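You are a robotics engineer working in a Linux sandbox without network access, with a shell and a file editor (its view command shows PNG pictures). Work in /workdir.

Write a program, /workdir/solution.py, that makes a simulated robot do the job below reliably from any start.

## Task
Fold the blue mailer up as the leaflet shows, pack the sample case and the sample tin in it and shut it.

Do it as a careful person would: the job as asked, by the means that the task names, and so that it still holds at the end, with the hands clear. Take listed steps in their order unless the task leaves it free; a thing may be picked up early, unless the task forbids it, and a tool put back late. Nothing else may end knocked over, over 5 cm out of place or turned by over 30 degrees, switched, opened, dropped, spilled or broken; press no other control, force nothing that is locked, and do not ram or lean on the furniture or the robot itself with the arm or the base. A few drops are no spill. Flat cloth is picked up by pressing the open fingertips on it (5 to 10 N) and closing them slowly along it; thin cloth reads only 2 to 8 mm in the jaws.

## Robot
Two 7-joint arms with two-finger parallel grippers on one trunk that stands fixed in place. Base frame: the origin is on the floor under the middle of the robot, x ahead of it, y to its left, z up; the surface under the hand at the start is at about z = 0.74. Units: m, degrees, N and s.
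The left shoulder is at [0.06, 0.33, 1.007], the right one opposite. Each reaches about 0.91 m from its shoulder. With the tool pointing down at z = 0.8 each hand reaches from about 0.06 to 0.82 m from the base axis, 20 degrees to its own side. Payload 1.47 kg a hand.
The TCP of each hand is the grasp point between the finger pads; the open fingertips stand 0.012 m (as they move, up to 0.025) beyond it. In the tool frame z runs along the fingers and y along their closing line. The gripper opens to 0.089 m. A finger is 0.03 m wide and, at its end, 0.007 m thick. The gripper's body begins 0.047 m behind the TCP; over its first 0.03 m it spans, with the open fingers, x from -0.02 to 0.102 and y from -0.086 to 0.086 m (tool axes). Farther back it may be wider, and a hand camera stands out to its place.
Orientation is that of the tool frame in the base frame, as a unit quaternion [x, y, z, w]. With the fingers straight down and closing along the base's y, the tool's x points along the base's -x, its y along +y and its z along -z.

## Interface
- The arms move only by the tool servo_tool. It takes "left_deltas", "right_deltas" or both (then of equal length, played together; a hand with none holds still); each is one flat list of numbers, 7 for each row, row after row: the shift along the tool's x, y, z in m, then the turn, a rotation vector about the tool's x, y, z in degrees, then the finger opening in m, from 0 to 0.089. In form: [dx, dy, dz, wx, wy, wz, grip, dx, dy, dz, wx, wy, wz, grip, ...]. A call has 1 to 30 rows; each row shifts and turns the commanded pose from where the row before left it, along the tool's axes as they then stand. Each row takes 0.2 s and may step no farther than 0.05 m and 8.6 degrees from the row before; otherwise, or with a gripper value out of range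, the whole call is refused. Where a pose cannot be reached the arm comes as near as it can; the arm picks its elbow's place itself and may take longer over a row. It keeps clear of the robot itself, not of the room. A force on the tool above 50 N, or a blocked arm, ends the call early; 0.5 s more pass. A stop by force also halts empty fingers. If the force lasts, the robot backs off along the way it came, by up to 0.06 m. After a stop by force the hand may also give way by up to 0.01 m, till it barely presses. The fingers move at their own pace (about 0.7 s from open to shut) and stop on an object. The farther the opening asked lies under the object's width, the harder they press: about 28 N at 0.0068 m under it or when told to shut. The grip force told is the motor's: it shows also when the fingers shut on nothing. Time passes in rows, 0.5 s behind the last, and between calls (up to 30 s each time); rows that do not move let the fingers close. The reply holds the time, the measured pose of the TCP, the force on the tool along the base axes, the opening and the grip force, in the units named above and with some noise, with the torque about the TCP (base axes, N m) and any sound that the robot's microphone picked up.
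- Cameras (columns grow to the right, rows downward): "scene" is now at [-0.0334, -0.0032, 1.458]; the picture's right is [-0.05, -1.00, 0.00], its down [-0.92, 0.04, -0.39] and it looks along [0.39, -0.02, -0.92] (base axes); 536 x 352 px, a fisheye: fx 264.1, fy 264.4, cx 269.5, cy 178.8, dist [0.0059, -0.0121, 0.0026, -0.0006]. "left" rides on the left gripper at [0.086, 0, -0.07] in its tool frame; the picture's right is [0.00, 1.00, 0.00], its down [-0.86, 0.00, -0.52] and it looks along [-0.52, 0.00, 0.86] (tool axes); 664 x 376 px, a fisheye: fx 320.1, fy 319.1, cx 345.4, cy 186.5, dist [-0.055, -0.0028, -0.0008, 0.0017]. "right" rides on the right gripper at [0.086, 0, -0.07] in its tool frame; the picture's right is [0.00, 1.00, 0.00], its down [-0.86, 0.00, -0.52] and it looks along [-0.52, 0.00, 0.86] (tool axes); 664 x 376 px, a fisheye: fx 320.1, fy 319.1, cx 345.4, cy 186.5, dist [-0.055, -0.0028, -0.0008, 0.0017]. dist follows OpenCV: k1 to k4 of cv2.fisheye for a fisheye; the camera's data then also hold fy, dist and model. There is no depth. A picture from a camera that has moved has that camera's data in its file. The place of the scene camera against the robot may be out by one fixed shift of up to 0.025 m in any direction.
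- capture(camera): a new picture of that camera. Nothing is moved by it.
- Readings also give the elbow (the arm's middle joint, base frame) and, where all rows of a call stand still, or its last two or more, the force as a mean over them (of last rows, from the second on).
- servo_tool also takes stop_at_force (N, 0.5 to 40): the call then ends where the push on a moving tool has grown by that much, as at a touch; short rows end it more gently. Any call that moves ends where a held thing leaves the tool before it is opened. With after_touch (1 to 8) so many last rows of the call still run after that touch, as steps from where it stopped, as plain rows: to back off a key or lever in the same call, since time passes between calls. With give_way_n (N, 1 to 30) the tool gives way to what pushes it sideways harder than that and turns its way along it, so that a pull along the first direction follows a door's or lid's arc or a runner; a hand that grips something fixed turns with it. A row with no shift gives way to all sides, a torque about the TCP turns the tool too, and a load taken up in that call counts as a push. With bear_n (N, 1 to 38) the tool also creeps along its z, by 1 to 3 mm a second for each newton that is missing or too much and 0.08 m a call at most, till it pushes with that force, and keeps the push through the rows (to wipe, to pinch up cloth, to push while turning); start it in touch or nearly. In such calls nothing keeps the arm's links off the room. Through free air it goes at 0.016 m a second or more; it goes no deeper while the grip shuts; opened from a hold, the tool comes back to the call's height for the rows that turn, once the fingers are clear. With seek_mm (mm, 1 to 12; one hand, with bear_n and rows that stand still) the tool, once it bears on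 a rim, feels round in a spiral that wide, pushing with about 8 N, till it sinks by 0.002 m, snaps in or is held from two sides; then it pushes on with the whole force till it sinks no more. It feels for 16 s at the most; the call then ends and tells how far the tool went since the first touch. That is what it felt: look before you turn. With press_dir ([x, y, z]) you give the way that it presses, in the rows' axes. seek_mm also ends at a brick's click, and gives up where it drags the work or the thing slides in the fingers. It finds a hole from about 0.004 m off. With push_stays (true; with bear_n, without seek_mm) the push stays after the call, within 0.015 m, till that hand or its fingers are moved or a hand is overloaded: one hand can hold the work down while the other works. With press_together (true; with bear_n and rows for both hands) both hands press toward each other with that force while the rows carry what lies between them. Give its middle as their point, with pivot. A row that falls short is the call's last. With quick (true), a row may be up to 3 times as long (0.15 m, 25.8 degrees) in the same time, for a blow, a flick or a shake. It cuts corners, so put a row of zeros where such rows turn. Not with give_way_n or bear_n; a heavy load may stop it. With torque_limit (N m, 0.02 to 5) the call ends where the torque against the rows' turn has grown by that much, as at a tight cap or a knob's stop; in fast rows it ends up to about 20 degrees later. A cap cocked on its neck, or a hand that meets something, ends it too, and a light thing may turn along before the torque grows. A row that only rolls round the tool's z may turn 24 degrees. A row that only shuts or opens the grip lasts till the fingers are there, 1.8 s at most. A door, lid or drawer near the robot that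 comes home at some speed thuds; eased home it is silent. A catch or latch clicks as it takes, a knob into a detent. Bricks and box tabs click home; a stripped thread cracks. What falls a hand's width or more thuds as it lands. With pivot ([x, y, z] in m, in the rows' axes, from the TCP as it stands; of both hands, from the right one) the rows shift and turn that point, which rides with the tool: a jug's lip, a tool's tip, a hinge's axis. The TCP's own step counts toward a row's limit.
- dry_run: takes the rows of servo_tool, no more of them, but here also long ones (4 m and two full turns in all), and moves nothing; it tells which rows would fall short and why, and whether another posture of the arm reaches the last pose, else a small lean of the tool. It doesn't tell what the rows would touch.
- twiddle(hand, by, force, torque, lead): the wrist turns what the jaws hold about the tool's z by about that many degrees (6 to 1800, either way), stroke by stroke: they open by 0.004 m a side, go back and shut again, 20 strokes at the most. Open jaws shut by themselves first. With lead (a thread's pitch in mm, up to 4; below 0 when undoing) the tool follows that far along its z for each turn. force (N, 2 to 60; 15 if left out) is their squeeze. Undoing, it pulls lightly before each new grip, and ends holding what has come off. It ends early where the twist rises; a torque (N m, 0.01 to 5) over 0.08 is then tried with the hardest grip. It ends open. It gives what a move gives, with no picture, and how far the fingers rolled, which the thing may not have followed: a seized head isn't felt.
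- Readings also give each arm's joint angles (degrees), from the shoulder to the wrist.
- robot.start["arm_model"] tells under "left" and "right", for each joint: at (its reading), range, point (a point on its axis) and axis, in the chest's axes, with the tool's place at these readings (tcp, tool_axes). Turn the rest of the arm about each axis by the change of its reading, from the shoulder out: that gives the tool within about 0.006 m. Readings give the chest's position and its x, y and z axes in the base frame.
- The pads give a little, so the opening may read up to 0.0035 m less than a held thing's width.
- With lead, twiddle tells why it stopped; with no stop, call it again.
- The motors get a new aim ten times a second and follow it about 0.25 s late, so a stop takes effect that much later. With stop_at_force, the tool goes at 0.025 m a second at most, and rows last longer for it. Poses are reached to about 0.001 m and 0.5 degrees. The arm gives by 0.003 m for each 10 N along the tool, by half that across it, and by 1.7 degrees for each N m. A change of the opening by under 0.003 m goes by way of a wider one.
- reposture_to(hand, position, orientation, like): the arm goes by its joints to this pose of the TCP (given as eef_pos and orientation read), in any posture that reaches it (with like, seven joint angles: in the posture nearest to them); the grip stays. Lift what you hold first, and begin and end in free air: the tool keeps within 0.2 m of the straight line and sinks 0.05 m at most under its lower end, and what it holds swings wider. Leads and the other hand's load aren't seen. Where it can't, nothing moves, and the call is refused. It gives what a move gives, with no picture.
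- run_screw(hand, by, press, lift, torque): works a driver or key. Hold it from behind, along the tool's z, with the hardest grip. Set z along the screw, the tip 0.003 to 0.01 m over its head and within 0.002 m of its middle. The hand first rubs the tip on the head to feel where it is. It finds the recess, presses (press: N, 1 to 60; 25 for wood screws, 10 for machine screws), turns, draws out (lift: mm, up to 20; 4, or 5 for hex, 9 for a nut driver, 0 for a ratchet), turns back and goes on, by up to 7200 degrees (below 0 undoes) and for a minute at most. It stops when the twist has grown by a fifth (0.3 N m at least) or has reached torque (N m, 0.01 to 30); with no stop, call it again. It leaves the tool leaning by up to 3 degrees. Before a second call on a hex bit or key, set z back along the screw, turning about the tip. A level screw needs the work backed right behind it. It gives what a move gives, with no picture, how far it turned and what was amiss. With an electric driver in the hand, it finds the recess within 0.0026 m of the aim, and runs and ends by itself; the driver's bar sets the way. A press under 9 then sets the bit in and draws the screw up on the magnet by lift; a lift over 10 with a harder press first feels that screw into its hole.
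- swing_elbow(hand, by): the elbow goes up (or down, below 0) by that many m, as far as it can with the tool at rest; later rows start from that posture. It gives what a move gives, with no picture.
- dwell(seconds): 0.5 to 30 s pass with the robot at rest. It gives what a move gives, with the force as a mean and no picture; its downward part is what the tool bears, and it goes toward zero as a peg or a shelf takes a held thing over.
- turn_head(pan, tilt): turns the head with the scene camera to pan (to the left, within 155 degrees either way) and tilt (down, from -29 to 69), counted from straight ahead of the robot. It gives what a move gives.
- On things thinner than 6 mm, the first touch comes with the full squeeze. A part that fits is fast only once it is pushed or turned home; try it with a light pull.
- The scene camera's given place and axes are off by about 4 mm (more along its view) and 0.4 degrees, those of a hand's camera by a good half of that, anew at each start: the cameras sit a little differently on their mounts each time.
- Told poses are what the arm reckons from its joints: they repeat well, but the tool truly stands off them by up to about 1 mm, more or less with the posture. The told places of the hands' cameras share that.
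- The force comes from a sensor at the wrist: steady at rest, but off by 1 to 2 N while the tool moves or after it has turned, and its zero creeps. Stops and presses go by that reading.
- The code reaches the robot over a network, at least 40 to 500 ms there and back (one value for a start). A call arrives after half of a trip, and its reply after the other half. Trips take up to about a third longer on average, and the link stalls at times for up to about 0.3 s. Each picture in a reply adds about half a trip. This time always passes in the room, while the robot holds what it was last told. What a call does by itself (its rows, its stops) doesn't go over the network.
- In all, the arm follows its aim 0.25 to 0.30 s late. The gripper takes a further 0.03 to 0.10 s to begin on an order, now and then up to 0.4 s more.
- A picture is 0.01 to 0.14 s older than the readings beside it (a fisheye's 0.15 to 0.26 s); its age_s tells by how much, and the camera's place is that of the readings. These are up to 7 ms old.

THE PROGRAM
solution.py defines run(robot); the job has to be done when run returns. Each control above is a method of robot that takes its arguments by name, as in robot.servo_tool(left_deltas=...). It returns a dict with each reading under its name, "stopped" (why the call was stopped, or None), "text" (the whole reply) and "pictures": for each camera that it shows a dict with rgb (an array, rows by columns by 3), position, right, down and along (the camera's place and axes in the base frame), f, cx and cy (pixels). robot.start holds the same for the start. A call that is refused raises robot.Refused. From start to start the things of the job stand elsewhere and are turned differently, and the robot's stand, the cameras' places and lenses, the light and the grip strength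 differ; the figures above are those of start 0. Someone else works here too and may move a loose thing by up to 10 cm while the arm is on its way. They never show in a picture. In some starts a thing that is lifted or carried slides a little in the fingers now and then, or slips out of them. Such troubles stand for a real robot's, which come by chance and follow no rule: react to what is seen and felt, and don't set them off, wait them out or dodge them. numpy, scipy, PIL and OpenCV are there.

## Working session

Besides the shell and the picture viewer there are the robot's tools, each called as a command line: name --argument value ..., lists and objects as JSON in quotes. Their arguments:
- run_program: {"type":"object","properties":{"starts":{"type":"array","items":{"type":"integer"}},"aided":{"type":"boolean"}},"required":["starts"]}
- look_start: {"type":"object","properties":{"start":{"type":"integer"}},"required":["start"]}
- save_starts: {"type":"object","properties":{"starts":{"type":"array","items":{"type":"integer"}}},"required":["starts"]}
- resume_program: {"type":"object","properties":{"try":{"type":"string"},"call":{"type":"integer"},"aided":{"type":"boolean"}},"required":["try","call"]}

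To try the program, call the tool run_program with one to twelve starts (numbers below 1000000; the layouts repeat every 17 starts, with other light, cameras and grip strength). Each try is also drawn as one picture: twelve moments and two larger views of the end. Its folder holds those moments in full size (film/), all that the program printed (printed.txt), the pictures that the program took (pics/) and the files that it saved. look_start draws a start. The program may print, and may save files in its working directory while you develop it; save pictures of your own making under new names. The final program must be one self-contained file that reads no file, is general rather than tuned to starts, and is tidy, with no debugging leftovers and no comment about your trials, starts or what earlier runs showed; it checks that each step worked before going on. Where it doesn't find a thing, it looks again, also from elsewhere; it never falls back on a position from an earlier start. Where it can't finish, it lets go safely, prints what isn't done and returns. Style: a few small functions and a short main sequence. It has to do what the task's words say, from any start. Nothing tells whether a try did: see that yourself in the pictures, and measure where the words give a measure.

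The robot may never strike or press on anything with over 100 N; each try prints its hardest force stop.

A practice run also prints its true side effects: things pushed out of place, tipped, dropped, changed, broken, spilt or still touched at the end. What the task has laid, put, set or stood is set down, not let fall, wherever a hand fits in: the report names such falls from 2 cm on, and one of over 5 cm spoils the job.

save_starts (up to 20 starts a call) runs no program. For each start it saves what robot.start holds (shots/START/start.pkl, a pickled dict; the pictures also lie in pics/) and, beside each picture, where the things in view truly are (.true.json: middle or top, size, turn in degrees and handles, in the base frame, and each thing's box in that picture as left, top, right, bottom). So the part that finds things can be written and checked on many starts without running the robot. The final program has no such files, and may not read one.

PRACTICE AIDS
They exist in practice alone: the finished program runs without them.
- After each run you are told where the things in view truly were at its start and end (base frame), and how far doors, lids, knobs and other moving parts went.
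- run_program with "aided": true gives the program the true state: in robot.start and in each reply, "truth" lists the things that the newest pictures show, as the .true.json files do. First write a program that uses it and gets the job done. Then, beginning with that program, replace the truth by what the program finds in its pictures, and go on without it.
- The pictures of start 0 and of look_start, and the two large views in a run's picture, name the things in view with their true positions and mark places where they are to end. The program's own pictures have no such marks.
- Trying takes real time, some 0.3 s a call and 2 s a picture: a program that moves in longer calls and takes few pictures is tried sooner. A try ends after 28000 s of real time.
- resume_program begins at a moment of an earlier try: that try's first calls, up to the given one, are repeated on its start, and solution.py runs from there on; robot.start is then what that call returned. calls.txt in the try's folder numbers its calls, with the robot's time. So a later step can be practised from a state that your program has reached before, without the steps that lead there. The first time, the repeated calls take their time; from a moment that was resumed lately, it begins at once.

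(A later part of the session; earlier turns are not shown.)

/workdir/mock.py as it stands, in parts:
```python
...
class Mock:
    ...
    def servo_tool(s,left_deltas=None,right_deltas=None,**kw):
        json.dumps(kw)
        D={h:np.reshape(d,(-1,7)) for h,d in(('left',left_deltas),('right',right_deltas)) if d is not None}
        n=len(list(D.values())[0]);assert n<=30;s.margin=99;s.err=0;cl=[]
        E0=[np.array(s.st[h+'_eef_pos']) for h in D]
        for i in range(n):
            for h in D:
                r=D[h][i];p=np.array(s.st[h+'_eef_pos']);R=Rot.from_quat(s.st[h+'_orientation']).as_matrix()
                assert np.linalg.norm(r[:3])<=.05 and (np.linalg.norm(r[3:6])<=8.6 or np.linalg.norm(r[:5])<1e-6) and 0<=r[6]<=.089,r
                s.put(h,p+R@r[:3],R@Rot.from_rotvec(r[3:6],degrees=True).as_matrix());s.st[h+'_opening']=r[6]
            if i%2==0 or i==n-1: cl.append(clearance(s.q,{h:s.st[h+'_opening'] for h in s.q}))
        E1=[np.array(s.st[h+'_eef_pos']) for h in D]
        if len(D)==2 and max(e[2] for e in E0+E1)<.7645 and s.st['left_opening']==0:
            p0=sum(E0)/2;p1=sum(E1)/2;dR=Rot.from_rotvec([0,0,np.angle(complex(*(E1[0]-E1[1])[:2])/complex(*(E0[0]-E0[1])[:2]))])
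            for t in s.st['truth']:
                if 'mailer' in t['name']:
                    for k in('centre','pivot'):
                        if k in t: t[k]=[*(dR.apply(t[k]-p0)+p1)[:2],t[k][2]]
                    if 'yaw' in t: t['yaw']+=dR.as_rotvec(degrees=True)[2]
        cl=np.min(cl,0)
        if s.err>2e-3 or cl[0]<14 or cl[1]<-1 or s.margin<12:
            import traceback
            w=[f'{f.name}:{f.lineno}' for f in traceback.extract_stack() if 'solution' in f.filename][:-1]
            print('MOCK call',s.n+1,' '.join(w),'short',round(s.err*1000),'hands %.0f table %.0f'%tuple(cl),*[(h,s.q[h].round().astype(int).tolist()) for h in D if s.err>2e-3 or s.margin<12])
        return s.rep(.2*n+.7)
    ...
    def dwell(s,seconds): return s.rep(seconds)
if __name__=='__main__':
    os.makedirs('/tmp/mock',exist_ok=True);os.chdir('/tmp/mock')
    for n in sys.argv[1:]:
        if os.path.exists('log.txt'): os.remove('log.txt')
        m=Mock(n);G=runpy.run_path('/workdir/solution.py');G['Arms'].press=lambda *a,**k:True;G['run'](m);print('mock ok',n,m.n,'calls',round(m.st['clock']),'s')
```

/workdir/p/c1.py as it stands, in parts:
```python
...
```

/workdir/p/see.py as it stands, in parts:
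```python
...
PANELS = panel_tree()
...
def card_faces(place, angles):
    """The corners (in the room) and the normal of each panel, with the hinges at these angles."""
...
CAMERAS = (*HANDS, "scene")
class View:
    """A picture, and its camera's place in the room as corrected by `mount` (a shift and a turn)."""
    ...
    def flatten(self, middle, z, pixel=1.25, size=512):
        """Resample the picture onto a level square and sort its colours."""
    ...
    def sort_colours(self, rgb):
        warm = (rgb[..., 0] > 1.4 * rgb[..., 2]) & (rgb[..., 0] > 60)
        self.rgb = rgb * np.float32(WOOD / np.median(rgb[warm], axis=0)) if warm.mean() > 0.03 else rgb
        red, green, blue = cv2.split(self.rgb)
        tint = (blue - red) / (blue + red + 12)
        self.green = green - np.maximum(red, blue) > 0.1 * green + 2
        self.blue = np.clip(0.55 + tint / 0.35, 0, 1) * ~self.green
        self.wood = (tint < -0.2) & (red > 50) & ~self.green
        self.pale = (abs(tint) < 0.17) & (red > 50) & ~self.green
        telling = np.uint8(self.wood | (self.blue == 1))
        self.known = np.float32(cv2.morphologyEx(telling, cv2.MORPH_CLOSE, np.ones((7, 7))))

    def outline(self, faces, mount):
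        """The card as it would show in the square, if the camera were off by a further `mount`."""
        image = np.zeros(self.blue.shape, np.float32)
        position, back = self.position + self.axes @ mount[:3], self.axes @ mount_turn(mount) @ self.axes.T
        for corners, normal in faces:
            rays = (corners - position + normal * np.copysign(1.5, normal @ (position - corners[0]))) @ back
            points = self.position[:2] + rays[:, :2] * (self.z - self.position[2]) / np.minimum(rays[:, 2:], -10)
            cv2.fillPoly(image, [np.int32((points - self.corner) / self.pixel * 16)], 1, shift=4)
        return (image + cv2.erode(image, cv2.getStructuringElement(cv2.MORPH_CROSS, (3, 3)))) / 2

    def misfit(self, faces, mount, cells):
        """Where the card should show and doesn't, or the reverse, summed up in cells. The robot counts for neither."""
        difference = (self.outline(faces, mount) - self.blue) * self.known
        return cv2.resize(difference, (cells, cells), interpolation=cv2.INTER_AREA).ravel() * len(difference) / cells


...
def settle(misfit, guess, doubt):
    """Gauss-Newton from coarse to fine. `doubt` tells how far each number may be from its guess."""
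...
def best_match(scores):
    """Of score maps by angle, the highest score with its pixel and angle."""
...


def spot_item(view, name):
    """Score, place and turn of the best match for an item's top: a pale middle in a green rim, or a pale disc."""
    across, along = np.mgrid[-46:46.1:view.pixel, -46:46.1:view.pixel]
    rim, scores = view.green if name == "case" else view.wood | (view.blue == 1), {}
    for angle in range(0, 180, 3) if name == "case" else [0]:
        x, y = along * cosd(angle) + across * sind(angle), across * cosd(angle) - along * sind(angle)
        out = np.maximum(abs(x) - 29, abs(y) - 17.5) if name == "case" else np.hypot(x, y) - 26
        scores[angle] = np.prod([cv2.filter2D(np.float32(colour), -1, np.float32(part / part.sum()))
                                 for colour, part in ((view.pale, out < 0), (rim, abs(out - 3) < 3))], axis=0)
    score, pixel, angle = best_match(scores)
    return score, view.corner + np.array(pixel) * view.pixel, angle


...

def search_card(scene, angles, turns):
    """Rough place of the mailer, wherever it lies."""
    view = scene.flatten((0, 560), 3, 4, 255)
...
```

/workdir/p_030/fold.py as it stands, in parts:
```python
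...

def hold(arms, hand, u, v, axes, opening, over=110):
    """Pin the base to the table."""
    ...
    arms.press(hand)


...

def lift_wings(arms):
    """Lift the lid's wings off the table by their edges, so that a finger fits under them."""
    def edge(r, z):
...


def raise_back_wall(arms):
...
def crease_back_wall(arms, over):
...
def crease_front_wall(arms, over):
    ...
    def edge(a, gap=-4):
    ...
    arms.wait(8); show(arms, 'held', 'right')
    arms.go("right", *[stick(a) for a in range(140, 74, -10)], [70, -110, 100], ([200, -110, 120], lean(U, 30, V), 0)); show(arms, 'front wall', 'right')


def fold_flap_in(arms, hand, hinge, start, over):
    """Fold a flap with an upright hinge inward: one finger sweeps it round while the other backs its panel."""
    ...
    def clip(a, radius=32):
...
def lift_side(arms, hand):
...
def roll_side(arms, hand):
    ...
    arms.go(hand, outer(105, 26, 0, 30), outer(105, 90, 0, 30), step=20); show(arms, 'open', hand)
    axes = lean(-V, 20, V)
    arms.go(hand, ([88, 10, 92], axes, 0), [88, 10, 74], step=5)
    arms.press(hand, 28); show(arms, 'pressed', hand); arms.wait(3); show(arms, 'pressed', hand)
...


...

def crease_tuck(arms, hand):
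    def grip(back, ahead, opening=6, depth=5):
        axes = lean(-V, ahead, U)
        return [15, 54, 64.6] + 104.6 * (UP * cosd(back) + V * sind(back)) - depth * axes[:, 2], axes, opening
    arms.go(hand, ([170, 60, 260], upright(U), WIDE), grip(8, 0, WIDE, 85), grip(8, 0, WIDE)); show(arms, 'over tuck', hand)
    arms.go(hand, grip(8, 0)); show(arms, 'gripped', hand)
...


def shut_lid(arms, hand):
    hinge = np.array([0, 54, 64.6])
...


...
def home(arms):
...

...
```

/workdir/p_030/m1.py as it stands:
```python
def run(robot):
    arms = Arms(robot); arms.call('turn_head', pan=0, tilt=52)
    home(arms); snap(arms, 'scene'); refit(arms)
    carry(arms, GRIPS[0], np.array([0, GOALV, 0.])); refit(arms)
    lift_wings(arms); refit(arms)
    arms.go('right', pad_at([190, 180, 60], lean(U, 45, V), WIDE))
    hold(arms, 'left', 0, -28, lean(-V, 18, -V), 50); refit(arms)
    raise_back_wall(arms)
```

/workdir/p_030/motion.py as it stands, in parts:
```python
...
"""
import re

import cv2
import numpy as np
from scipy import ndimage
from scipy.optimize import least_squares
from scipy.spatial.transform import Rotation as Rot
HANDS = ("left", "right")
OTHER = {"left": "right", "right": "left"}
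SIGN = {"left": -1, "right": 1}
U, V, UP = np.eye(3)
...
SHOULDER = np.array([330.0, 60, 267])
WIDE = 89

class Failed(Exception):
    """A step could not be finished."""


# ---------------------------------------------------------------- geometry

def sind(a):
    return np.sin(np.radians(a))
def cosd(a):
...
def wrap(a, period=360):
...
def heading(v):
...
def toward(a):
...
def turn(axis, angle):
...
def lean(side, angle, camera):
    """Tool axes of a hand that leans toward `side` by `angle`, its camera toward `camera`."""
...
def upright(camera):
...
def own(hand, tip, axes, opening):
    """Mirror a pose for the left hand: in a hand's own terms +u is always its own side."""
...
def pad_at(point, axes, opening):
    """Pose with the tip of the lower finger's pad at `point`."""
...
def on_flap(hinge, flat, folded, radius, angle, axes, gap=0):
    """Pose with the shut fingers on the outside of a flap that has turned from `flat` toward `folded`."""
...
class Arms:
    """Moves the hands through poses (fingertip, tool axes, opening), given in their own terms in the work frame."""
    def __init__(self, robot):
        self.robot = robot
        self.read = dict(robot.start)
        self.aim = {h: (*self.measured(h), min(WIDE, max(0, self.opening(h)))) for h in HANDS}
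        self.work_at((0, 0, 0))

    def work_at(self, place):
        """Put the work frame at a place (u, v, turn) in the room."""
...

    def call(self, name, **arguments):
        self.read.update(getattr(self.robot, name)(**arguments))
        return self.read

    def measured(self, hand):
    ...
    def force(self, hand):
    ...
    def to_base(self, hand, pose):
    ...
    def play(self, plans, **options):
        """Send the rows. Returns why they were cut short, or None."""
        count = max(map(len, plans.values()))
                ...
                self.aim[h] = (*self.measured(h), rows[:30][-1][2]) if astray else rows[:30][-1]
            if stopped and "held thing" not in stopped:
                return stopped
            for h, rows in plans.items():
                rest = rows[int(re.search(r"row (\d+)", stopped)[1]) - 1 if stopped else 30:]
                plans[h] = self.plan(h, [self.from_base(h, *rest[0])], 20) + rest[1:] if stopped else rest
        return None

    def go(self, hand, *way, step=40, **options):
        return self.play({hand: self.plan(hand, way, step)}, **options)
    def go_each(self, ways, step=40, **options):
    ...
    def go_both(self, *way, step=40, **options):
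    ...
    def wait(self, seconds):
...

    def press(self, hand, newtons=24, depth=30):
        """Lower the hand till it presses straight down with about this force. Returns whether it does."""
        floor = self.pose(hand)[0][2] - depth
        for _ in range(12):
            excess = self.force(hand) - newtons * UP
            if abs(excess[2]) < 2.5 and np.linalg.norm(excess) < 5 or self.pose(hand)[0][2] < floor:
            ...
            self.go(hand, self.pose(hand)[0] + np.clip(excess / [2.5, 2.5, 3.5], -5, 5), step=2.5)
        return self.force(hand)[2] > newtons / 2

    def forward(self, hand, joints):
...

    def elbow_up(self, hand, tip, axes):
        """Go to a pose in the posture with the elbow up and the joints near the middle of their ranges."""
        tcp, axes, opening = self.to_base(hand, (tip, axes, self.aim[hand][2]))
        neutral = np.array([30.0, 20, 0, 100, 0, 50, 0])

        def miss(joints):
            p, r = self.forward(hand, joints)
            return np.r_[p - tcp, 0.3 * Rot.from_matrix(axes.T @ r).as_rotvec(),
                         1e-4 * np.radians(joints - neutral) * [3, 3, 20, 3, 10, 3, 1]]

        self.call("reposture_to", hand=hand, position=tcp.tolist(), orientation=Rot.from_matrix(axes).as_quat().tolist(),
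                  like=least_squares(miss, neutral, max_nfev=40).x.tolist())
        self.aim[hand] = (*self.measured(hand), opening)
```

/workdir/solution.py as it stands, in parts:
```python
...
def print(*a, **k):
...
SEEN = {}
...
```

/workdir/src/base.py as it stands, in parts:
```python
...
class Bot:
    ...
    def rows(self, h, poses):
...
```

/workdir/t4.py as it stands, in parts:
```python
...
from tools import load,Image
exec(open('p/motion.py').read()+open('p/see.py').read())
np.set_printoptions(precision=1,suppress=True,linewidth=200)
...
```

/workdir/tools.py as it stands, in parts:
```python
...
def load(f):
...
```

```bash
cd /workdir && python3 - <<'E'
import re
s=open('p/motion.py').read()
s=s.replace('''        self.read.update(getattr(self.robot, name)(**arguments))
        return self.read
''','''        reply = getattr(self.robot, name)(**arguments)
        self.clicks += str(reply.get("heard")).count("click")
        self.read.update(reply)
        return reply
''')
s=s.replace('''        self.read = dict(robot.start)
''','''        self.read = dict(robot.start)
        self.clicks = 0
''')
s=s.replace('''class Failed(Exception):
    """A step could not be finished."""
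''','''class Failed(Exception):
    """A step could not be finished."""


class Blocked(Failed):
    """A hand met something that it should not have met."""
''')
s=s.replace('''"""Send the rows. Returns why they were cut short, or None."""''','''"""Send the rows. Returns whether they ended at a touch that was asked for."""''')
s=s.replace('''            if stopped and "held thing" not in stopped:
                return stopped
''','''            if stopped and "as was asked" in stopped:
                return True
            if stopped and "held thing" not in stopped:
                raise Blocked(stopped)
''').replace('''        return None

    def go(''','''        return False

    def go(''')
s=s.replace('''    def press(self, hand, newtons=24, depth=30):
        """Lower the hand till it presses straight down with about this force. Returns whether it does."""''','''    def press(self, hand, newtons=24, slant=0, depth=22):
        """Lower the hand till it presses down with about this force, slanting inward by `slant`."""''')
s=s.replace("excess = self.force(hand) - newtons * UP","excess = self.force(hand) - newtons * (UP * cosd(slant) + U * sind(slant))")
s=s.replace('''        return self.force(hand)[2] > newtons / 2
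''','''        if self.force(hand)[2] < newtons / 2:
            raise Blocked("the hand found nothing to press on")
''')
s=s.replace('"""A hand met something that it should not have met."""','"""A hand did not meet what it was meant to meet."""')
a=s.index("    def elbow_up"); 
s=s[:a]+'''    def elbow_up(self, hand, tip, axes):
        """Go to a pose in the posture with the elbow up and the joints near the middle of their ranges."""
        tcp, axes, opening = self.to_base(hand, (tip, axes, self.aim[hand][2]))
        neutral = np.array([30.0, 20, 0, 100, 0, 50, 0])

        def miss(joints):
            p, r = self.forward(hand, joints)
            return np.r_[p - tcp, 0.3 * Rot.from_matrix(axes.T @ r).as_rotvec(),
                         1e-4 * np.radians(joints - neutral) * [3, 3, 20, 3, 10, 3, 1]]

        posture = least_squares(miss, neutral, max_nfev=40).x
        if abs(posture - self.read[hand + "_joint angles"]).max() > 10:
            self.call("reposture_to", hand=hand, position=tcp.tolist(), like=posture.tolist(),
                      orientation=Rot.from_matrix(axes).as_quat().tolist())
            self.aim[hand] = (*self.measured(hand), opening)
'''
open('p/motion.py','w').write(s)

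s=open('p/see.py').read()
s=s.replace("        self.pale = (abs(tint) < 0.17) & (red > 50) & ~self.green\n","        self.pale = ((abs(tint) < 0.17) & ~self.green) * np.clip(red / 60, 0, 1)\n")
a=s.index("def spot_item"); b=s.index("def search_card")
s=s[:a]+'''def match_item(view, name):
    """Score, place and turn of the best match for an item's top: a pale label in a green rim, or a pale disc."""
    across, along = np.mgrid[-46:46.1:view.pixel, -46:46.1:view.pixel]
    colours = (view.pale + 0.7 * view.green, view.green) if name == "case" else (view.pale, view.wood | (view.blue == 1))
    scores = {}
    for angle in range(0, 180, 3) if name == "case" else [0]:
        x, y = along * cosd(angle) + across * sind(angle), across * cosd(angle) - along * sind(angle)
        out = np.maximum(abs(x) - 28.5, abs(y) - 16) if name == "case" else np.hypot(x, y) - 26
        scores[angle] = np.prod([cv2.filter2D(np.float32(colour), -1, np.float32(part / part.sum()))
                                 for colour, part in zip(colours, (out < 0, abs(out - 3) < 3))], axis=0)
    score, pixel, angle = best_match(scores)
    return score, *(view.corner + np.array(pixel) * view.pixel), angle


def free_depth(scene):
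    """How far ahead the table begins, and how far it is free: up to the leaflet."""
    view = scene.flatten((0, 650), 0, 2)
    middle = slice(116, 396)
    lit = view.wood & (view.rgb[..., 0] > 100) | (view.blue == 1)
    first = np.argmax(lit[:, middle].mean(axis=1) > 0.7)
    pale = cv2.morphologyEx(np.uint8(view.pale[first + 150:, middle]), cv2.MORPH_OPEN, np.ones((5, 5)))
    patches = cv2.connectedComponentsWithStats(pale)[2][1:]
    last = first + 150 + min(patches[patches[:, cv2.CC_STAT_AREA] > 2500, cv2.CC_STAT_TOP], default=100)
    return view.corner[1] + view.pixel * np.array([first, last])


'''+s[b:]+'''

class Eyes:
    """Finds the things. Keeps the mailer's hinge angles, and keeps the arms' work frame on the mailer."""

    def __init__(self, arms):
        self.arms = arms
        self.mounts = dict.fromkeys(CAMERAS, np.zeros(6))
        self.angles = dict.fromkeys(PANELS, 0.0)
        self.table_edge = self.leaflet = None

    def capture(self, *cameras):
        self.arms.wait(0.5)
        return [View(c, self.arms.call("capture", camera=c)["pictures"][c], self.mounts[c]) for c in cameras]

    def survey(self):
        """Find the table and the flat blank. The blank's known outline also shows how the cameras sit."""
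        arms = self.arms
        arms.call("turn_head", pan=0, tilt=52)
        views = self.capture("scene")
        arms.work_at(search_card(views[0], self.angles.values(), range(-180, 180, 5)))
        for pose in (SECOND_LOOK, LOOK):
            stand_back(arms, pose)
            views += self.capture(*HANDS)
        for view in views:
            view.flatten(middle_of(arms.place), 3)

        def misfit(x, cells):
            faces, mounts = card_faces(x[:3], self.angles.values()), dict(zip(CAMERAS, x[3:].reshape(3, 6)))
            return np.concatenate([view.misfit(faces, mounts[view.camera], cells) for view in views])

        x = settle(misfit, np.r_[arms.place, np.zeros(18)], np.r_[30, 30, 5, [2, 2, 3, 3, 3, 3] * 2, 15, 15, 15, 4, 4, 4])
        arms.work_at(x[:3])
        self.mounts = {c: self.mounts[c] + change for c, change in zip(CAMERAS, x[3:].reshape(3, 6))}
        self.table_edge, self.leaflet = free_depth(View("scene", views[0].picture, self.mounts["scene"]))

    def fit(self, views, place, expected):
        """The place and angles that fit the views best, and the share of the card that they leave unexplained."""
        for view in views:
            view.flatten(middle_of(place), 30).keep_between(self.table_edge, self.leaflet)

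        def misfit(x, cells=32):
            faces = card_faces(x[:3], x[3:])
            return np.concatenate([view.misfit(faces, np.zeros(6), cells) for view in views])

        doubt = np.array([10, 10, 5] + [20 if name in expected or name == "lid" else 3 for name in PANELS])
        guess = np.r_[place, list({**self.angles, **expected}.values())]
        x = settle(misfit, guess, doubt)
        for i in np.flatnonzero(doubt == 20):
            other = min((np.r_[x[:i], a, x[i + 1:]] for a in range(-45, 121, 15)), key=lambda y: np.sum(misfit(y) ** 2))
            if np.sum(misfit(other) ** 2) < 0.8 * np.sum(misfit(x) ** 2):
                x = settle(misfit, other, doubt)
        return np.mean([view.unexplained(card_faces(x[:3], x[3:])) for view in views]), x

    def look(self, expected=()):
        """Take the hands clear and measure the mailer. `expected` holds the angles that should have changed."""
        arms, expected = self.arms, dict(expected)
        for pose in (LOOK, SECOND_LOOK, LOOK):
            stand_back(arms, pose)
            views = self.capture(*CAMERAS)
            unexplained, x = self.fit(views, arms.place, expected)
            if unexplained < 0.04:
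                arms.work_at(x[:3])
                self.angles = dict(zip(PANELS, x[3:]))
                return views
            arms.work_at(search_card(views[-1], {**self.angles, **expected}.values(), arms.place[2] + np.arange(-60, 61, 5)))
        raise Failed("the mailer can't be made out")

    def confirm(self):
        """Make sure that nobody has moved the mailer since the last look."""
        seen = search_card(*self.capture("scene"), self.angles.values(), [self.arms.place[2]])
        if np.linalg.norm(seen - self.arms.place) > 12:
            raise Blocked("the mailer has moved")

    def spot(self, name, views, middle=(0, 600), pixel=2, size=600):
        """An item's place and turn in the room, or None if the views don't show it."""
        score, *place = max(match_item(view.flatten(middle, 18, pixel, size), name) for view in views)
        return np.array(place) if score > 0.5 else None

    def find(self, name):
        for shift in ((0, 0, 0), (120, 150, 0), (120, -150, 0), (-130, 0, 20)):
            stand_back(self.arms, (LOOK[0] + shift, *LOOK[1:]))
            place = self.spot(name, self.capture(*HANDS))
            if place is not None:
                return place
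        raise Failed(f"the sample {name} can't be found")
'''
s=s.replace('''        return cv2.resize(difference, (cells, cells), interpolation=cv2.INTER_AREA).ravel() * len(difference) / cells
''','''        weight = len(difference) / cells * (0.4 if self.camera == "scene" else 1)
        return weight * cv2.resize(difference, (cells, cells), interpolation=cv2.INTER_AREA).ravel()

    def unexplained(self, faces):
        card = self.outline(faces, np.zeros(6))
        wrong = np.uint8(abs(card - self.blue) * self.known > 0.7)
        return cv2.morphologyEx(wrong, cv2.MORPH_OPEN, np.ones((6, 6))).sum() / (card.sum() + 1)
''')
s=s.replace('''    def outline(self''','''    def keep_between(self, near, far):
        """Trust only what is seen against this stretch of the table."""
        v = self.corner[1] + self.pixel * np.arange(len(self.known))
        on_table = v + (v - self.position[1]) * self.z / (self.position[2] - self.z)
        self.known[(on_table < near) | (on_table > far)] = 0

    def outline(self''')
open('p/see.py','w').write(s)

s=open('p/fold.py').read()
s=re.sub(r"; (show|snap|refit)\(arms[^)]*\)","",s)
a=s.index("def hold("); b=s.index("def lift_wings")
s=s[:a]+'''LOOK = (np.array([260.0, -20, 220]), turn(V, 10) @ lean(-V, 28, V), 0)
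SECOND_LOOK = (np.array([140.0, -40, 250]), lean(-V, 10, U), 0)


def middle_of(place):
    return place[:2] + 40 * toward(place[2] + 90)[:2]


def stand_back(arms, pose=LOOK):
    """Take both hands up and out to where they see the mailer, with the arms in an easy posture."""
    place, (tip, axes, opening) = arms.place, pose
    u, v = middle_of(place)
    tip = np.array([tip[0], np.clip(v + tip[1], 420, 700), tip[2]])
    try:
        arms.work_at((np.clip(u, -60, 60), 0, 0))
        arms.go_each({h: [np.maximum(arms.pose(h)[0], [-np.inf, 0, 180]), (tip, axes, opening)] for h in HANDS})
        for hand in HANDS:
            arms.elbow_up(hand, tip, axes)
    finally:
        arms.work_at(place)


def pin_base(arms, hand, u, v, tilt, opening):
    """Hold the mailer down on the table by its base."""
    z = 6 + 15 * sind(tilt)
    arms.go(hand, ([u, v, 180], lean(-V, tilt, -V), opening), [u, v, z + 15], step=30)
    arms.go(hand, [u, v, z], step=8)
    arms.press(hand)


def pin_side(arms, hand, u, tilt):
    """Hold the mailer down by the top of a finished side wall."""
    arms.go(hand, ([u + 30, 0, 130], lean(U, tilt, U), 0), [u, 0, 78], step=30)
    arms.go(hand, [u, 0, 67], step=5)
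    arms.press(hand, 20, tilt / 2)


'''+s[b:]
s=s.replace(''', [70, -110, 100], ([200, -110, 120], lean(U, 30, V), 0))''',''', [70, -95, 110], [170, -60, 150])''')
a=s.index("    axes = lean(-V, 20, V)\n    arms.go(hand, ([88, 10, 92]"); b=s.index("def crease_tuck")
s=s[:a]+'''

def seat_tabs(arms, hand, v):
    """Press on the top of a rolled wall, so that its tabs snap into the slots."""
    arms.go(hand, ([88, v, 92], lean(-V, 20, V), 0), step=20)
    arms.go(hand, [88, v, 74], step=5)
    arms.press(hand, 28)
    arms.wait(3)
    arms.go(hand, [88, v, 100])


'''+s[b:]
s=s.replace("axes = lean(-V, ahead, U)","axes = lean(-V, ahead, -U)").replace("([170, 60, 260], upright(U), WIDE)","([170, 60, 270], upright(-U), WIDE)").replace("return [15, 54, 64.6] + 104.6","return [0, 54, 64.6] + 104.6")
a=s.index("def shut_lid")
s=s[:a]+'''def lower_lid(arms, hand):
    """Push the lid forward till its wings are inside and it stays half shut."""
    def behind(a, gap=0):
        return on_flap(LID_HINGE, UP, -V, 78, a, lean(U, 20, U), gap)
    arms.go(hand, ([200, 120, 230], lean(U, 20, U), 0), [170, 160, 150], [50, 160, 135])
    arms.go(hand, behind(8), *[behind(a) for a in range(12, 69, 4)], step=8)
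    arms.wait(4)
    arms.go(hand, behind(50), behind(30), behind(30, 40), step=12)


def tuck_lid_in(arms, hand, lid, tuck):
    """Clasp the lid and its flap, steer the flap in behind the front wall, and press the lid home."""
    def clasp(lid, tuck, opening, gap=0):
        point = LID_HINGE + turn(U, lid) @ ([0, 0, 104.6] + turn(U, tuck) @ [0, 1.5 + gap, 32])
        return pad_at(point, lean(-V, 10, U), opening)
    def push(lid, tilt, gap=0):
        axes = lean(V, tilt, U)
        return LID_HINGE + turn(U, lid) @ [0, 3 + gap, 48] + 40 * axes[:, 1], axes, 80
    arms.go(hand, clasp(lid, tuck, 55, 60), clasp(lid, tuck, 55, 8))
    way = (44, 80, 50), (50, 101, 49), (54, 115, 47), (62, 116, 54), (69, 114, 63)
    arms.go(hand, *[clasp(*w) for w in way], push(70, -7), push(73, 5), push(83, 12), push(95, 12), step=3)
    arms.wait(15)
    arms.go(hand, push(92, 12, 20), step=3)


# ---------------------------------------------------------------- carrying the blank

CORNER_GRIPS = [((154.5, 60.5, 37), (-154.5, -60.5, -143)), ((154.5, -60.5, -37), (-154.5, 60.5, 143)),
                ((94, 222, 45), (-154.5, -60.5, -135)), ((-94, 222, 135), (154.5, -60.5, -45)),
                ((35, 284.5, 90), (35, -123.5, -90))]
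END_GRIP = ((239, 0, 0), (-239, 0, 180))


def grip_suits(grip, place, eyes, skew):
    """Whether both fingers are on the table, in reach and about side by side."""
    left, right = sorted(tuple(place[:2] + turn(UP, place[2])[:2, :2] @ end[:2]) for end in grip)
    return abs(heading(np.subtract(right, left))) < skew and all(
        v > eyes.table_edge + 20 and np.hypot(sign * u - SHOULDER[0], v - SHOULDER[1]) < 700
        for sign, (u, v) in ((-1, left), (1, right)))


def plan_slide(start, goal, eyes):
    """The grip and the place that bring the blank's turn nearest to the goal's in one go."""
    for skew in (32, 50):
        for part in np.linspace(1, 0.05, 39):
            end = np.array([*goal[:2], start[2] + part * wrap(goal[2] - start[2])])
            if part < 1:
                end[:2] = [0, min(eyes.table_edge + 175, eyes.leaflet - 265)] - 52 * toward(end[2] + 90)[:2]
            for grip in CORNER_GRIPS:
                if all(grip_suits(grip, place, eyes, skew) for place in np.linspace(start, end, 7)):
                    return grip, end
    raise Failed("the blank lies where the hands can't take it")


def slide(arms, eyes, grip, goal):
    """Take the blank between the shut fingers of both hands and slide it over the table."""
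    start = arms.place
    change = np.r_[goal[:2] - start[:2], wrap(goal[2] - start[2])]
    ends = dict(zip(HANDS, sorted(grip, key=lambda end: toward(-start[2])[:2] @ end[:2])))

    def pose(hand, part, gap, z):
        u, v, outward = ends[hand]
        camera = np.sign(toward(start[2] + change[2] / 2) @ [-0.4 * SIGN[hand], 1, 0]) * toward(part * change[2])
        tip = turn(UP, part * change[2]) @ ([u, v, z] + gap * toward(outward))
        return own(hand, tip + turn(UP, -start[2]) @ [*part * change[:2], 0], upright(camera), 0)

    def move(*way, step=40):
        arms.go_each({h: [pose(h, *w) for w in way] for h in HANDS}, step)

    move((0, 16, 100), (0, 16, 10))
    eyes.confirm()
    move((0, 16, -1.5), (0, -3, -1.5), step=4)
    move(*[(part, -3, -1.5) for part in np.linspace(0, 1, 25)])
    move((1, 6, -1.5), (1, 6, 8), step=5)


# ---------------------------------------------------------------- handling the samples

def item_grip(hand, name, place):
    """Tool axes and jaw width for an item. Far out the hand leans, and may take the case by its ends."""
    away = place[:2] * [SIGN[hand], 1] - SHOULDER[:2]
    tilt, along = np.clip((np.linalg.norm(away) - 660) / 3, 0, 45), 90 + SIGN[hand] * (place[2] - 90)
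    camera = heading(away) + (wrap(along - heading(away), 90 if tilt else 180) if name == "case" else 0)
    width = 52 if name == "tin" else 45 if abs(wrap(camera - along, 180)) < 45 else 70
    return lean(-toward(camera), tilt, toward(camera)), width


def pick_up(arms, eyes, name, place):
    """Grasp an item, looking again from just above it. Returns the hand and the width that it holds."""
    hand = HANDS[int(place[0] > 0)]
    for over in (130, 45, 45):
        axes, width = item_grip(hand, name, place)
        tip = np.array([SIGN[hand] * place[0], place[1], 4 + 13 * abs(axes[2, 0])])
        arms.go(hand, (tip + over * UP, axes, min(width + 28, WIDE)), tip + 32 * UP)
        seen = eyes.spot(name, eyes.capture(hand), place, 1, 320)
        if seen is None:
            raise Blocked(f"the sample {name} has moved")
        moved, place = np.linalg.norm((seen - place)[:2]), seen
        if moved < 6:
            break
    tip[:2] = SIGN[hand] * place[0], place[1]
    arms.go(hand, tip + 20 * UP, tip, step=5, stop_at_force=10)
    if arms.tip(hand)[2] > tip[2] + 6:
        raise Blocked(f"a finger came down on the sample {name}")
    arms.go(hand, *[(tip, axes, width - 10)] * 6)
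    if abs(arms.opening(hand) - width + 1) > 4:
        open_jaws(arms, hand, WIDE)
        raise Blocked(f"the sample {name} is not square in the jaws")
    return hand, width


def open_jaws(arms, hand, opening):
    arms.go(hand, *[(*arms.pose(hand)[:2], opening)] * 4)


def set_down(arms, hand, width):
    """Lower the held item till it stands, and let go. Keeps it, and returns False, if it stands on something high."""
    if arms.opening(hand) < width - 6:
        raise Blocked("the sample slipped out of the fingers")
    u, v, _ = arms.pose(hand)[0]
    if not arms.go(hand, [u, v, min(20, arms.pose(hand)[0][2])], step=5, stop_at_force=6):
        arms.go(hand, [u, v, -2], step=2, stop_at_force=4)
    if arms.tip(hand)[2] > 21:
        return False
    open_jaws(arms, hand, width + 7)
    arms.go(hand, arms.pose(hand)[0] + 90 * UP, step=15)
    return True
'''
s=s.replace("def crease_tuck","LID_HINGE = np.array([0, 54, 64.6])\n\n\ndef crease_tuck").replace("return [0, 54, 64.6] + 104.6","return LID_HINGE + 104.6")
open('p/fold.py','w').write(s)
E
python3 - <<'E'
s=open('/workdir/p/motion.py').read()
s=s.replace("import re\n","import re\nfrom contextlib import contextmanager\nfrom functools import partial\n").replace("from scipy import ndimage\n","")
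s=s.replace('''    def call(self''','''    @contextmanager
    def frame(self, place):
        """Work in another frame for a while."""
        before = self.place
        self.work_at(place)
        try:
            yield
        finally:
            self.work_at(before)

    def call(self''')
open('/workdir/p/motion.py','w').write(s)
s=open('/workdir/p/fold.py').read()
a=s.index("    place, (tip, axes, opening) = arms.place, pose"); b=s.index("def pin_base")
s=s[:a]+'''    tip, axes, opening = pose
    u, v = middle_of(arms.place)
    tip = np.array([tip[0], np.clip(v + tip[1], 420, 700), tip[2]])
    with arms.frame((np.clip(u, -60, 60), 0, 0)):
        arms.go_each({h: [np.maximum(arms.pose(h)[0], [-np.inf, 0, 180]), (tip, axes, opening)] for h in HANDS})
        for hand in HANDS:
            arms.elbow_up(hand, tip, axes)


'''+s[b:]
open('/workdir/p/fold.py','w').write(s)
E
cat > p/job.py <<'E'


# ---------------------------------------------------------------- the steps
# Each step makes one attempt, looks, and returns whether it worked. Later attempts bend a crease further.

ROOM = (0, 0, 0)
PACKING = {"case": (31, 4, -90), "tin": (-36, 2, -135)}


def find_mailer(arms, eyes, attempt):
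    with arms.frame(ROOM):
        arms.go_both([420, 440, 300])
        for hand in HANDS:
            arms.elbow_up(hand, [420, 400, 230], upright(V))
    eyes.survey()
    eyes.look()
    return True


def clear_away(arms, eyes, attempt, name):
    """Move a sample out to the side, if it lies where the hands need room."""
    def clear(place):
        return abs(place[0]) > 430 and place[1] < 660
    place = eyes.find(name)
    if clear(place):
        return True
    with arms.frame(ROOM):
        hand, width = pick_up(arms, eyes, name, place)
        tip = arms.pose(hand)[0] + 16 * UP
        arms.go(hand, tip, [480, np.clip(tip[1], eyes.table_edge + 120, 620), tip[2]], step=12)
        if not set_down(arms, hand, width):
            raise Failed(f"there is no room for the sample {name}")
    return clear(eyes.find(name))


def lay_at_edge(arms, eyes, attempt):
    """Slide the blank square, its lid away and its front wall jutting out over the table's edge."""
    goal = np.array([0, eyes.table_edge + 85, 0])
    for _ in range(8):
        if np.all(abs(np.r_[arms.place[:2] - goal[:2], wrap(arms.place[2])]) < [30, 7, 3]):
            return True
        grip, place = plan_slide(arms.place, goal, eyes)
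        slide(arms, eyes, grip, place)
        arms.work_at(place)
        eyes.look()
    return False


def loosen_wings(arms, eyes, attempt):
    lift_wings(arms)
    eyes.look({"left wing": 15, "right wing": 15})
    return eyes.angles["right wing"] > 9


def fold_back_wall(arms, eyes, attempt):
    pin_base(arms, "left", 0, -28, 18, 50)
    eyes.confirm()
    if eyes.angles["back"] < 65:
        raise_back_wall(arms)
    crease_back_wall(arms, 157 + 2 * attempt)
    eyes.look({"back": 90, "lid": -35, "left back ear": -33, "right back ear": -33})
    return eyes.angles["back"] > 85


def fold_front_wall(arms, eyes, attempt):
    pin_base(arms, "left", 45, 27, 8, 50)
    eyes.confirm()
    crease_front_wall(arms, 153 + 3 * attempt)
    eyes.look({"front": 92, "left front ear": -33, "right front ear": -33})
    return eyes.angles["front"] > 85


def slide_from_edge(arms, eyes, attempt):
    goal = np.array([0, max(min(530, eyes.leaflet - 230), eyes.table_edge + 85), 0])
    if goal[1] > arms.place[1] + 15:
        slide(arms, eyes, END_GRIP, goal)
        arms.work_at(goal)
        eyes.look()
    return goal[1] < arms.place[1] + 15


def fold_ear(arms, eyes, attempt, hand, wall):
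    pin_base(arms, OTHER[hand], 55, 0, 0, 20)
    eyes.confirm()
    fold_flap_in(arms, hand, np.array([90, 54 if wall == "back" else -54, 24]), 50, 159 + 4 * attempt)
    eyes.look({f"{hand} {wall} ear": 90})
    return eyes.angles[f"{hand} {wall} ear"] > 75


def raise_side(arms, eyes, attempt, hand):
    pin_base(arms, OTHER[hand], 55, 0, 0, 20)
    eyes.confirm()
    lift_side(arms, hand)
    eyes.look({hand + " outer": 40, hand + " inner": 20})
    return eyes.angles[hand + " outer"] > 25


def lock_side(arms, eyes, attempt, hand):
    """Roll a side wall over the ears till its two tabs click into their slots."""
    if eyes.angles[OTHER[hand] + " outer"] > 80:
        pin_side(arms, OTHER[hand], 90, 6)
    else:
        pin_base(arms, OTHER[hand], 62, 0, 0, 20)
    eyes.confirm()
    clicks = arms.clicks
    roll_side(arms, hand)
    for v in (10, -20, 30):
        if arms.clicks < clicks + 2:
            seat_tabs(arms, hand, v)
    eyes.look({f"{hand} {part}": 90 for part in ("outer", "top", "inner", "front ear", "back ear")})
    return arms.clicks > clicks and eyes.angles[hand + " outer"] > 80


def fold_wing(arms, eyes, attempt, hand):
    pin_base(arms, OTHER[hand], 20, -18, 8, 20)
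    eyes.confirm()
    fold_flap_in(arms, hand, np.array([82.2, 54, 125]), 80, 169 + 3 * attempt)
    eyes.look({hand + " wing": 95, "lid": -5})
    return eyes.angles[hand + " wing"] > 88


def fold_tuck(arms, eyes, attempt):
    crease_tuck(arms, "right")
    eyes.look({"tuck": 58, "lid": -35})
    return eyes.angles["tuck"] > 40 and eyes.angles["lid"] < -15


def pack(arms, eyes, attempt, name):
    def inside(place):
        return np.all(abs(turn(UP, -arms.place[2])[:2, :2] @ (place - arms.place)[:2]) < [70, 40])
    place = eyes.find(name)
    if inside(place):
        return True
    with arms.frame(ROOM):
        hand, width = pick_up(arms, eyes, name, place)
    (tip, axes, opening), (u, v, camera) = arms.pose(hand), PACKING[name]
    over_box = ([SIGN[hand] * u, v, 95], upright(toward(camera)), opening)
    arms.go(hand, tip + 16 * UP, ([200, v, 20], *over_box[1:]), [170, v, 95], over_box, step=15)
    if not set_down(arms, hand, width):
        arms.go(hand, over_box, [170, v, 95], (tip + 16 * UP, axes, opening), step=15)
        set_down(arms, hand, width)
    eyes.look()
    return inside(eyes.find(name))


def half_shut(arms, eyes, attempt):
    pin_side(arms, "left", 100, 23)
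    eyes.confirm()
    lower_lid(arms, "right")
    eyes.look({"lid": 38, "tuck": 60})
    return eyes.angles["lid"] > 28


def shut(arms, eyes, attempt):
    pin_side(arms, "left", 100, 23)
    eyes.confirm()
    tuck_lid_in(arms, "right", eyes.angles["lid"] + eyes.angles["back"] - 90, eyes.angles["tuck"])
    eyes.look({"lid": 89, "tuck": 91})
    return eyes.angles["lid"] + eyes.angles["back"] > 172


SIDES = ("right", "left")
STEPS = [("find the mailer", find_mailer),
         *[(f"move the {name} out of the way", partial(clear_away, name=name)) for name in PACKING],
         ("lay the blank square", lay_at_edge),
         ("lift the lid's wings", loosen_wings),
         ("fold up the back wall", fold_back_wall),
         ("fold up the front wall", fold_front_wall),
         ("slide the mailer back from the table's edge", slide_from_edge),
         *[(f"fold in the {h} {w} ear", partial(fold_ear, hand=h, wall=w)) for h in SIDES for w in ("front", "back")],
         *[(f"raise the {h} side wall", partial(raise_side, hand=h)) for h in HANDS],
         *[(f"lock the {h} side wall", partial(lock_side, hand=h)) for h in SIDES],
         *[(f"fold in the {h} wing", partial(fold_wing, hand=h)) for h in HANDS],
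         ("fold the tuck flap", fold_tuck),
         *[(f"pack the {name}", partial(pack, name=name)) for name in PACKING],
         ("lower the lid", half_shut),
         ("shut the lid", shut)]


def see_through(step, arms, eyes):
    why = "it did not come out right"
    for attempt in range(4):
        try:
            if step(arms, eyes, attempt):
                return
        except Blocked as trouble:
            why = trouble
            eyes.look()
    raise Failed(why)


def run(robot):
    arms = Arms(robot)
    eyes = Eyes(arms)
    for index, (what, step) in enumerate(STEPS):
        try:
            see_through(step, arms, eyes)
        except (Failed, robot.Refused) as why:
            print(f"Could not {what}: {why}. Not done: {'; '.join(what for what, _ in STEPS[index:])}.")
            stand_back(arms)
            return
    print("The mailer is folded, packed and shut.")
E
cat > p/dev.py <<'E'


# ---------------------------------------------------------------- DEV
import pickle, os, sys, time, traceback
np.set_printoptions(precision=1, suppress=True, linewidth=200)
def log(*a):
    with open('log.txt', 'a') as f: f.write(' '.join(str(x) for x in a) + '\n')
F = lambda v, p=0: ','.join('%.*f' % (p, x) for x in v)
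NCALL = [0]; SEEN = {}; LOOKS = []; OVERRIDE = True
TN = {'back': 'back wall', 'front': 'front wall', 'lid': 'lid', 'tuck': 'tuck flap'}
for h in HANDS: TN.update({h + ' back ear': h + ' back ear', h + ' front ear': h + ' front ear', h + ' wing': h + ' lid wing', h + ' outer': h + ' outer wall', h + ' top': h + ' wall top', h + ' inner': h + ' inner wall'})
AB = lambda n: ''.join(w[0] for w in n.split()) if ' ' in n else n
def truth(a): return {t['name'].replace('blue mailer ', ''): t for t in a.read.get('truth', [])}
def true_place(a):
    T = truth(a); m = T['blue mailer']; A = [(0, 0)]; B = [m['centre'][:2]]
    for n, uv in {'front wall': (0, -54), 'back wall': (0, 54), 'right outer wall': (93.2, 0), 'left outer wall': (-93.2, 0), 'lid': (0, 117.1), 'tuck flap': (0, 221.7),
                  'right wall top': (156.3, 0), 'left wall top': (-156.3, 0), 'right inner wall': (163.2, 0), 'left inner wall': (-163.2, 0)}.items():
        if n in T and T[n]['pivot'][2] < 0.7445: A.append(uv); B.append(T[n]['pivot'][:2])
    A = np.array(A) @ [1, 1j] / 1000; B = np.array(B) @ [1, 1j]
    t = np.angle(np.sum((B - B.mean()) * np.conj(A - A.mean())) + 0.003 * np.exp(1j * np.radians(m['yaw'])))
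    o = B.mean() - A.mean() * np.exp(1j * t)
    return np.array([-o.imag * 1000, o.real * 1000, wrap(np.degrees(t) + 90)])
def off(a, p=None):
    d = true_place(a) - (a.place if p is None else p); d[2] = wrap(d[2]); return d
_call = Arms.call
def _logged(self, name, **k):
    r = _call(self, name, **k); NCALL[0] += 1
    st = [f for f in traceback.extract_stack() if f.name not in ('_logged', 'play', 'go', 'go_each', 'go_both', 'wait', '<listcomp>', 'move')]
    s = ''; T = truth(self)
    for n, t in TN.items():
        if t in T and abs(T[t]['now'] - SEEN.get(n, 0)) > 1.5: SEEN[n] = T[t]['now']; s += ' %s=%.0f' % (AB(n), SEEN[n])
    if 'blue mailer' in T and self.place[1]: s = F(off(self)) + (' tilt%d' % T['blue mailer']['tilt'] if T['blue mailer']['tilt'] else '') + s
    if st[-1].name != 'capture' or '=' in s:
        log('  %s:%d #%d t%.0f' % (st[-1].name, st[-1].lineno, NCALL[0], self.read['clock']), *['%s %s F%s g%.0f' % (h[0].upper(), F(self.tip(h)), F(self.force(h)), self.opening(h)) for h in HANDS if self.tip(h)[2] < 200], '|', s, r.get('heard') or '')
    if r.get('stopped') and 'as was asked' not in r['stopped']: log('!', NCALL[0], st[-1].name, r['stopped'][:90])
    for l in r['text'].split('\n'):
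        if l.split(':')[0] not in r and 'allow a turn' not in l and l != 'taken': log('|', NCALL[0], st[-1].name, l[:160])
    for h in HANDS:
        q = np.array(self.read[h + '_joint angles'])
        if h + '_deltas' in k and np.minimum(q - [-175, -116, -175, -3, -175, -95, -175], [175, 118, 175, 181, 175, 178, 175] - q).min() < 6: log('JOINTS', NCALL[0], st[-1].name, h, q.round())
    return r
Arms.call = _logged
_fit = Eyes.fit
def _fitted(self, views, place, expected):
    t0 = time.process_time(); bad, x = _fit(self, views, place, expected); a = self.arms; T = truth(a); tx = None
    s = ' '.join('%s=%.0f' % (AB(n), v) for n, v in zip(PANELS, x[3:]) if n in expected or abs(v - self.angles[n]) > 5)
    if 'blue mailer' in T:
        tx = np.r_[x[:3] + off(a, x[:3]), [T[TN[n]]['now'] if TN[n] in T else SEEN.get(n, 0) for n in PANELS]]
        s += ' ERR ' + F((x - tx)[:3], 1) + ' ' + ' '.join('%s%+.0f' % (AB(n), e) for n, e in zip(PANELS, (x - tx)[3:]) if abs(e) > 3.5)
    log('LOOK #%d %s bad%.3f %.0fs' % (NCALL[0], F(x[:3]), bad, time.process_time() - t0), s)
    LOOKS.append(dict(call=NCALL[0], pics=[(v.camera, dict(v.picture, rgb=cv2.imencode('.png', v.picture['rgb'])[1])) for v in views], mounts=self.mounts, place=place, angles=dict(self.angles), expected=expected, depth=(self.table_edge, self.leaflet), x=x, true=tx))
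    pickle.dump(LOOKS[-1], open('look%03d.pkl' % NCALL[0], 'wb'))
    if OVERRIDE and tx is not None and (bad >= .04 or abs(x - tx)[:3].max() > 3 or any(abs(e) > 8 for n, e in zip(PANELS, (x - tx)[3:]) if n in expected)):
        log('OVERRIDE'); return 0, tx
    return bad, x
Eyes.fit = _fitted
_match = match_item
def match_item(view, name):
    r = _match(view, name); log('  match', name, view.camera, '%.2f' % r[0], F(r[1:])); return r
def _step(i, what, step):
    def go(arms, eyes, attempt):
        log('STEP', i, what, attempt, '#%d t%.0f' % (NCALL[0], arms.read['clock']))
        if attempt == 0: open('state.txt', 'a').write(repr((i, NCALL[0], arms.place.tolist(), {k: float(v) for k, v in eyes.angles.items()}, {k: v.tolist() for k, v in eyes.mounts.items()}, float(eyes.table_edge or 0), float(eyes.leaflet or 0))) + '\n')
        if attempt > MAXTRY or i >= STOP: raise Failed('dev stop')
        try: return step(arms, eyes, attempt)
        except Exception as e: log('EXC', repr(e)[:150]); raise
    return what[:0] + str(i), go
STEPS = [_step(i, *s) for i, s in enumerate(STEPS)]
MAXTRY = 2; STOP = 99
def resume(state):
    global STEPS
    STEPS = STEPS[state[0]:]; init = Eyes.__init__; NCALL[0] = state[1]
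    def again(self, arms):
        init(self, arms); arms.work_at(state[2]); self.angles = state[3]; self.mounts = {k: np.array(v) for k, v in state[4].items()}; self.table_edge, self.leaflet = state[5:]; SEEN.update(state[3])
    Eyes.__init__ = again
E
cat > build.sh <<'E'
#!/bin/bash
# build.sh [final | RUNDIR STEP [extra python]]
cd /workdir
cat p/motion.py p/see.py p/fold.py p/job.py > solution.py
[ "$1" = final ] && exit 0
cat p/dev.py >> solution.py
if [ -n "$2" ]; then l=$(grep "^($2," runs/$1/state.txt); echo "resume($l)" >> solution.py; echo "resume $1 at call $(echo $l | cut -d, -f2)"; fi
[ -n "$3" ] && echo "$3" >> solution.py
exit 0
E
python3 - <<'E'
s=open('/workdir/mock.py').read()
a=s.index("        E1=[np.array"); b=s.index("        cl=np.min(cl,0)")
s=s[:a]+s[b:]
s=s.replace("if 'solution' in f.filename][:-1]","if 'solution' in f.filename and f.name not in('run','see_through','go','go_each','go_both','play','call')]")
s=s[:s.index("if __name__")]+'''if __name__=='__main__':
    L=pickle.load(open('/workdir/v/layouts.pkl','rb'))
    src=''.join(open(f'/workdir/p/{f}.py').read() for f in('motion','see','fold','job'))
    for n in sys.argv[1:]:
        m=Mock(n);G={};exec(compile(src,'solution','exec'),G);place,(edge,back)=L[int(n)]
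        T={t['name']:t for t in m.start['truth']};I={k:np.array([-T['sample '+k]['centre'][1]*1000,T['sample '+k]['centre'][0]*1000,T['sample '+k]['yaw']+90]) for k in('case','tin')};cur=[0]
        class E(G['Eyes']):
            def survey(s):
                s.arms.work_at(place);s.table_edge,s.leaflet=edge,max(back,edge+440);G['stand_back'](s.arms,G['SECOND_LOOK'])
            def look(s,e=()): G['stand_back'](s.arms);s.angles.update(e)
            def confirm(s): pass
            def capture(s,*c): return []
            def spot(s,name,*a): cur[0]=name;return I[name]
        def press(s,*a,**k): s.clicks+=2
        sd=G['set_down'];op=G['Arms'].opening
        def set_down(a,h,w):
            p=a.measured(h)[0]*1000;I[cur[0]]=np.array([-p[1],p[0],I[cur[0]][2]]);return sd(a,h,w)
        G['Arms'].opening=lambda s,h:op(s,h)+(9 if sys._getframe(1).f_code.co_name in('pick_up','set_down') else 0)
        G['Eyes']=E;G['Arms'].press=press;G['set_down']=set_down;G['run'](m);print('mock ok',n,m.n,'calls',round(m.st['clock']),'s')
'''
open('/workdir/mock.py','w').write(s)
E
rm p/m1.py p/s*[0-9].py p/mm.py p/c1.py mk.sh; ls p; ./build.sh; (python3 mock.py 9 > v/m9.txt 2>&1 & python3 mock.py 5 > v/m5.txt 2>&1; wait); cut -c1-170 v/m9.txt v/m5.txt
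```

```text
dev.py
fold.py
job.py
m2.py
motion.py
see.py
t.py
MOCK call 2 find_mailer:810 short 0 hands 494 table 279 ('left', [-29, -18, 14, 121, 4, 77, 163]) ('right', [19, -20, -28, 120, -9, 77, 175])
MOCK call 73 fold_front_wall:866 crease_front_wall:598 short 0 hands 62 table -30 ('right', [-21, -40, 122, 160, 63, 8, 131])
MOCK call 74 fold_front_wall:866 crease_front_wall:599 short 0 hands 43 table -27
MOCK call 77 fold_front_wall:866 crease_front_wall:603 short 0 hands 18 table 16 ('right', [14, -71, 46, 175, 34, 49, 113])
MOCK call 78 fold_front_wall:867 stand_back:536 short 0 hands 132 table 50 ('left', [16, -43, -2, 162, 0, 34, -3]) ('right', [14, -45, -5, 163, 1, 33, 11])
MOCK call 90 fold_ear:883 fold_flap_in:614 short 0 hands 137 table 10 ('right', [46, 35, -47, 144, 95, 92, -168])
MOCK call 91 fold_ear:883 fold_flap_in:616 short 0 hands 119 table 10 ('right', [42, 40, -46, 135, 95, 94, -163])
MOCK call 164 lock_side:904 roll_side:642 short 0 hands 10 table 16
MOCK call 222 pack:936 short 0 hands 298 table 22 ('right', [31, 10, -6, 124, 2, 46, -156])
The mailer is folded, packed and shut.
mock ok 9 260 calls 871 s
MOCK call 1 find_mailer:810 short 0 hands 495 table 310 ('left', [-41, -19, 24, 120, 8, 77, 160]) ('right', [-19, -17, 5, 121, 1, 77, 165])
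MOCK call 56 fold_front_wall:866 crease_front_wall:598 short 0 hands 62 table -30 ('right', [-88, -33, 131, 147, -26, -8, 167])
MOCK call 57 fold_front_wall:866 crease_front_wall:599 short 0 hands 43 table -27 ('right', [-93, -19, 129, 142, -29, 5, 159])
MOCK call 60 fold_front_wall:866 crease_front_wall:603 short 0 hands 18 table 16 ('right', [-90, 26, 114, 144, -64, 37, 161])
MOCK call 67 fold_ear:883 fold_flap_in:614 short 0 hands 137 table 10 ('right', [13, 31, -15, 133, 86, 76, -162])
MOCK call 141 lock_side:904 roll_side:642 short 0 hands 10 table 16
The mailer is folded, packed and shut.
mock ok 5 236 calls 776 s
```

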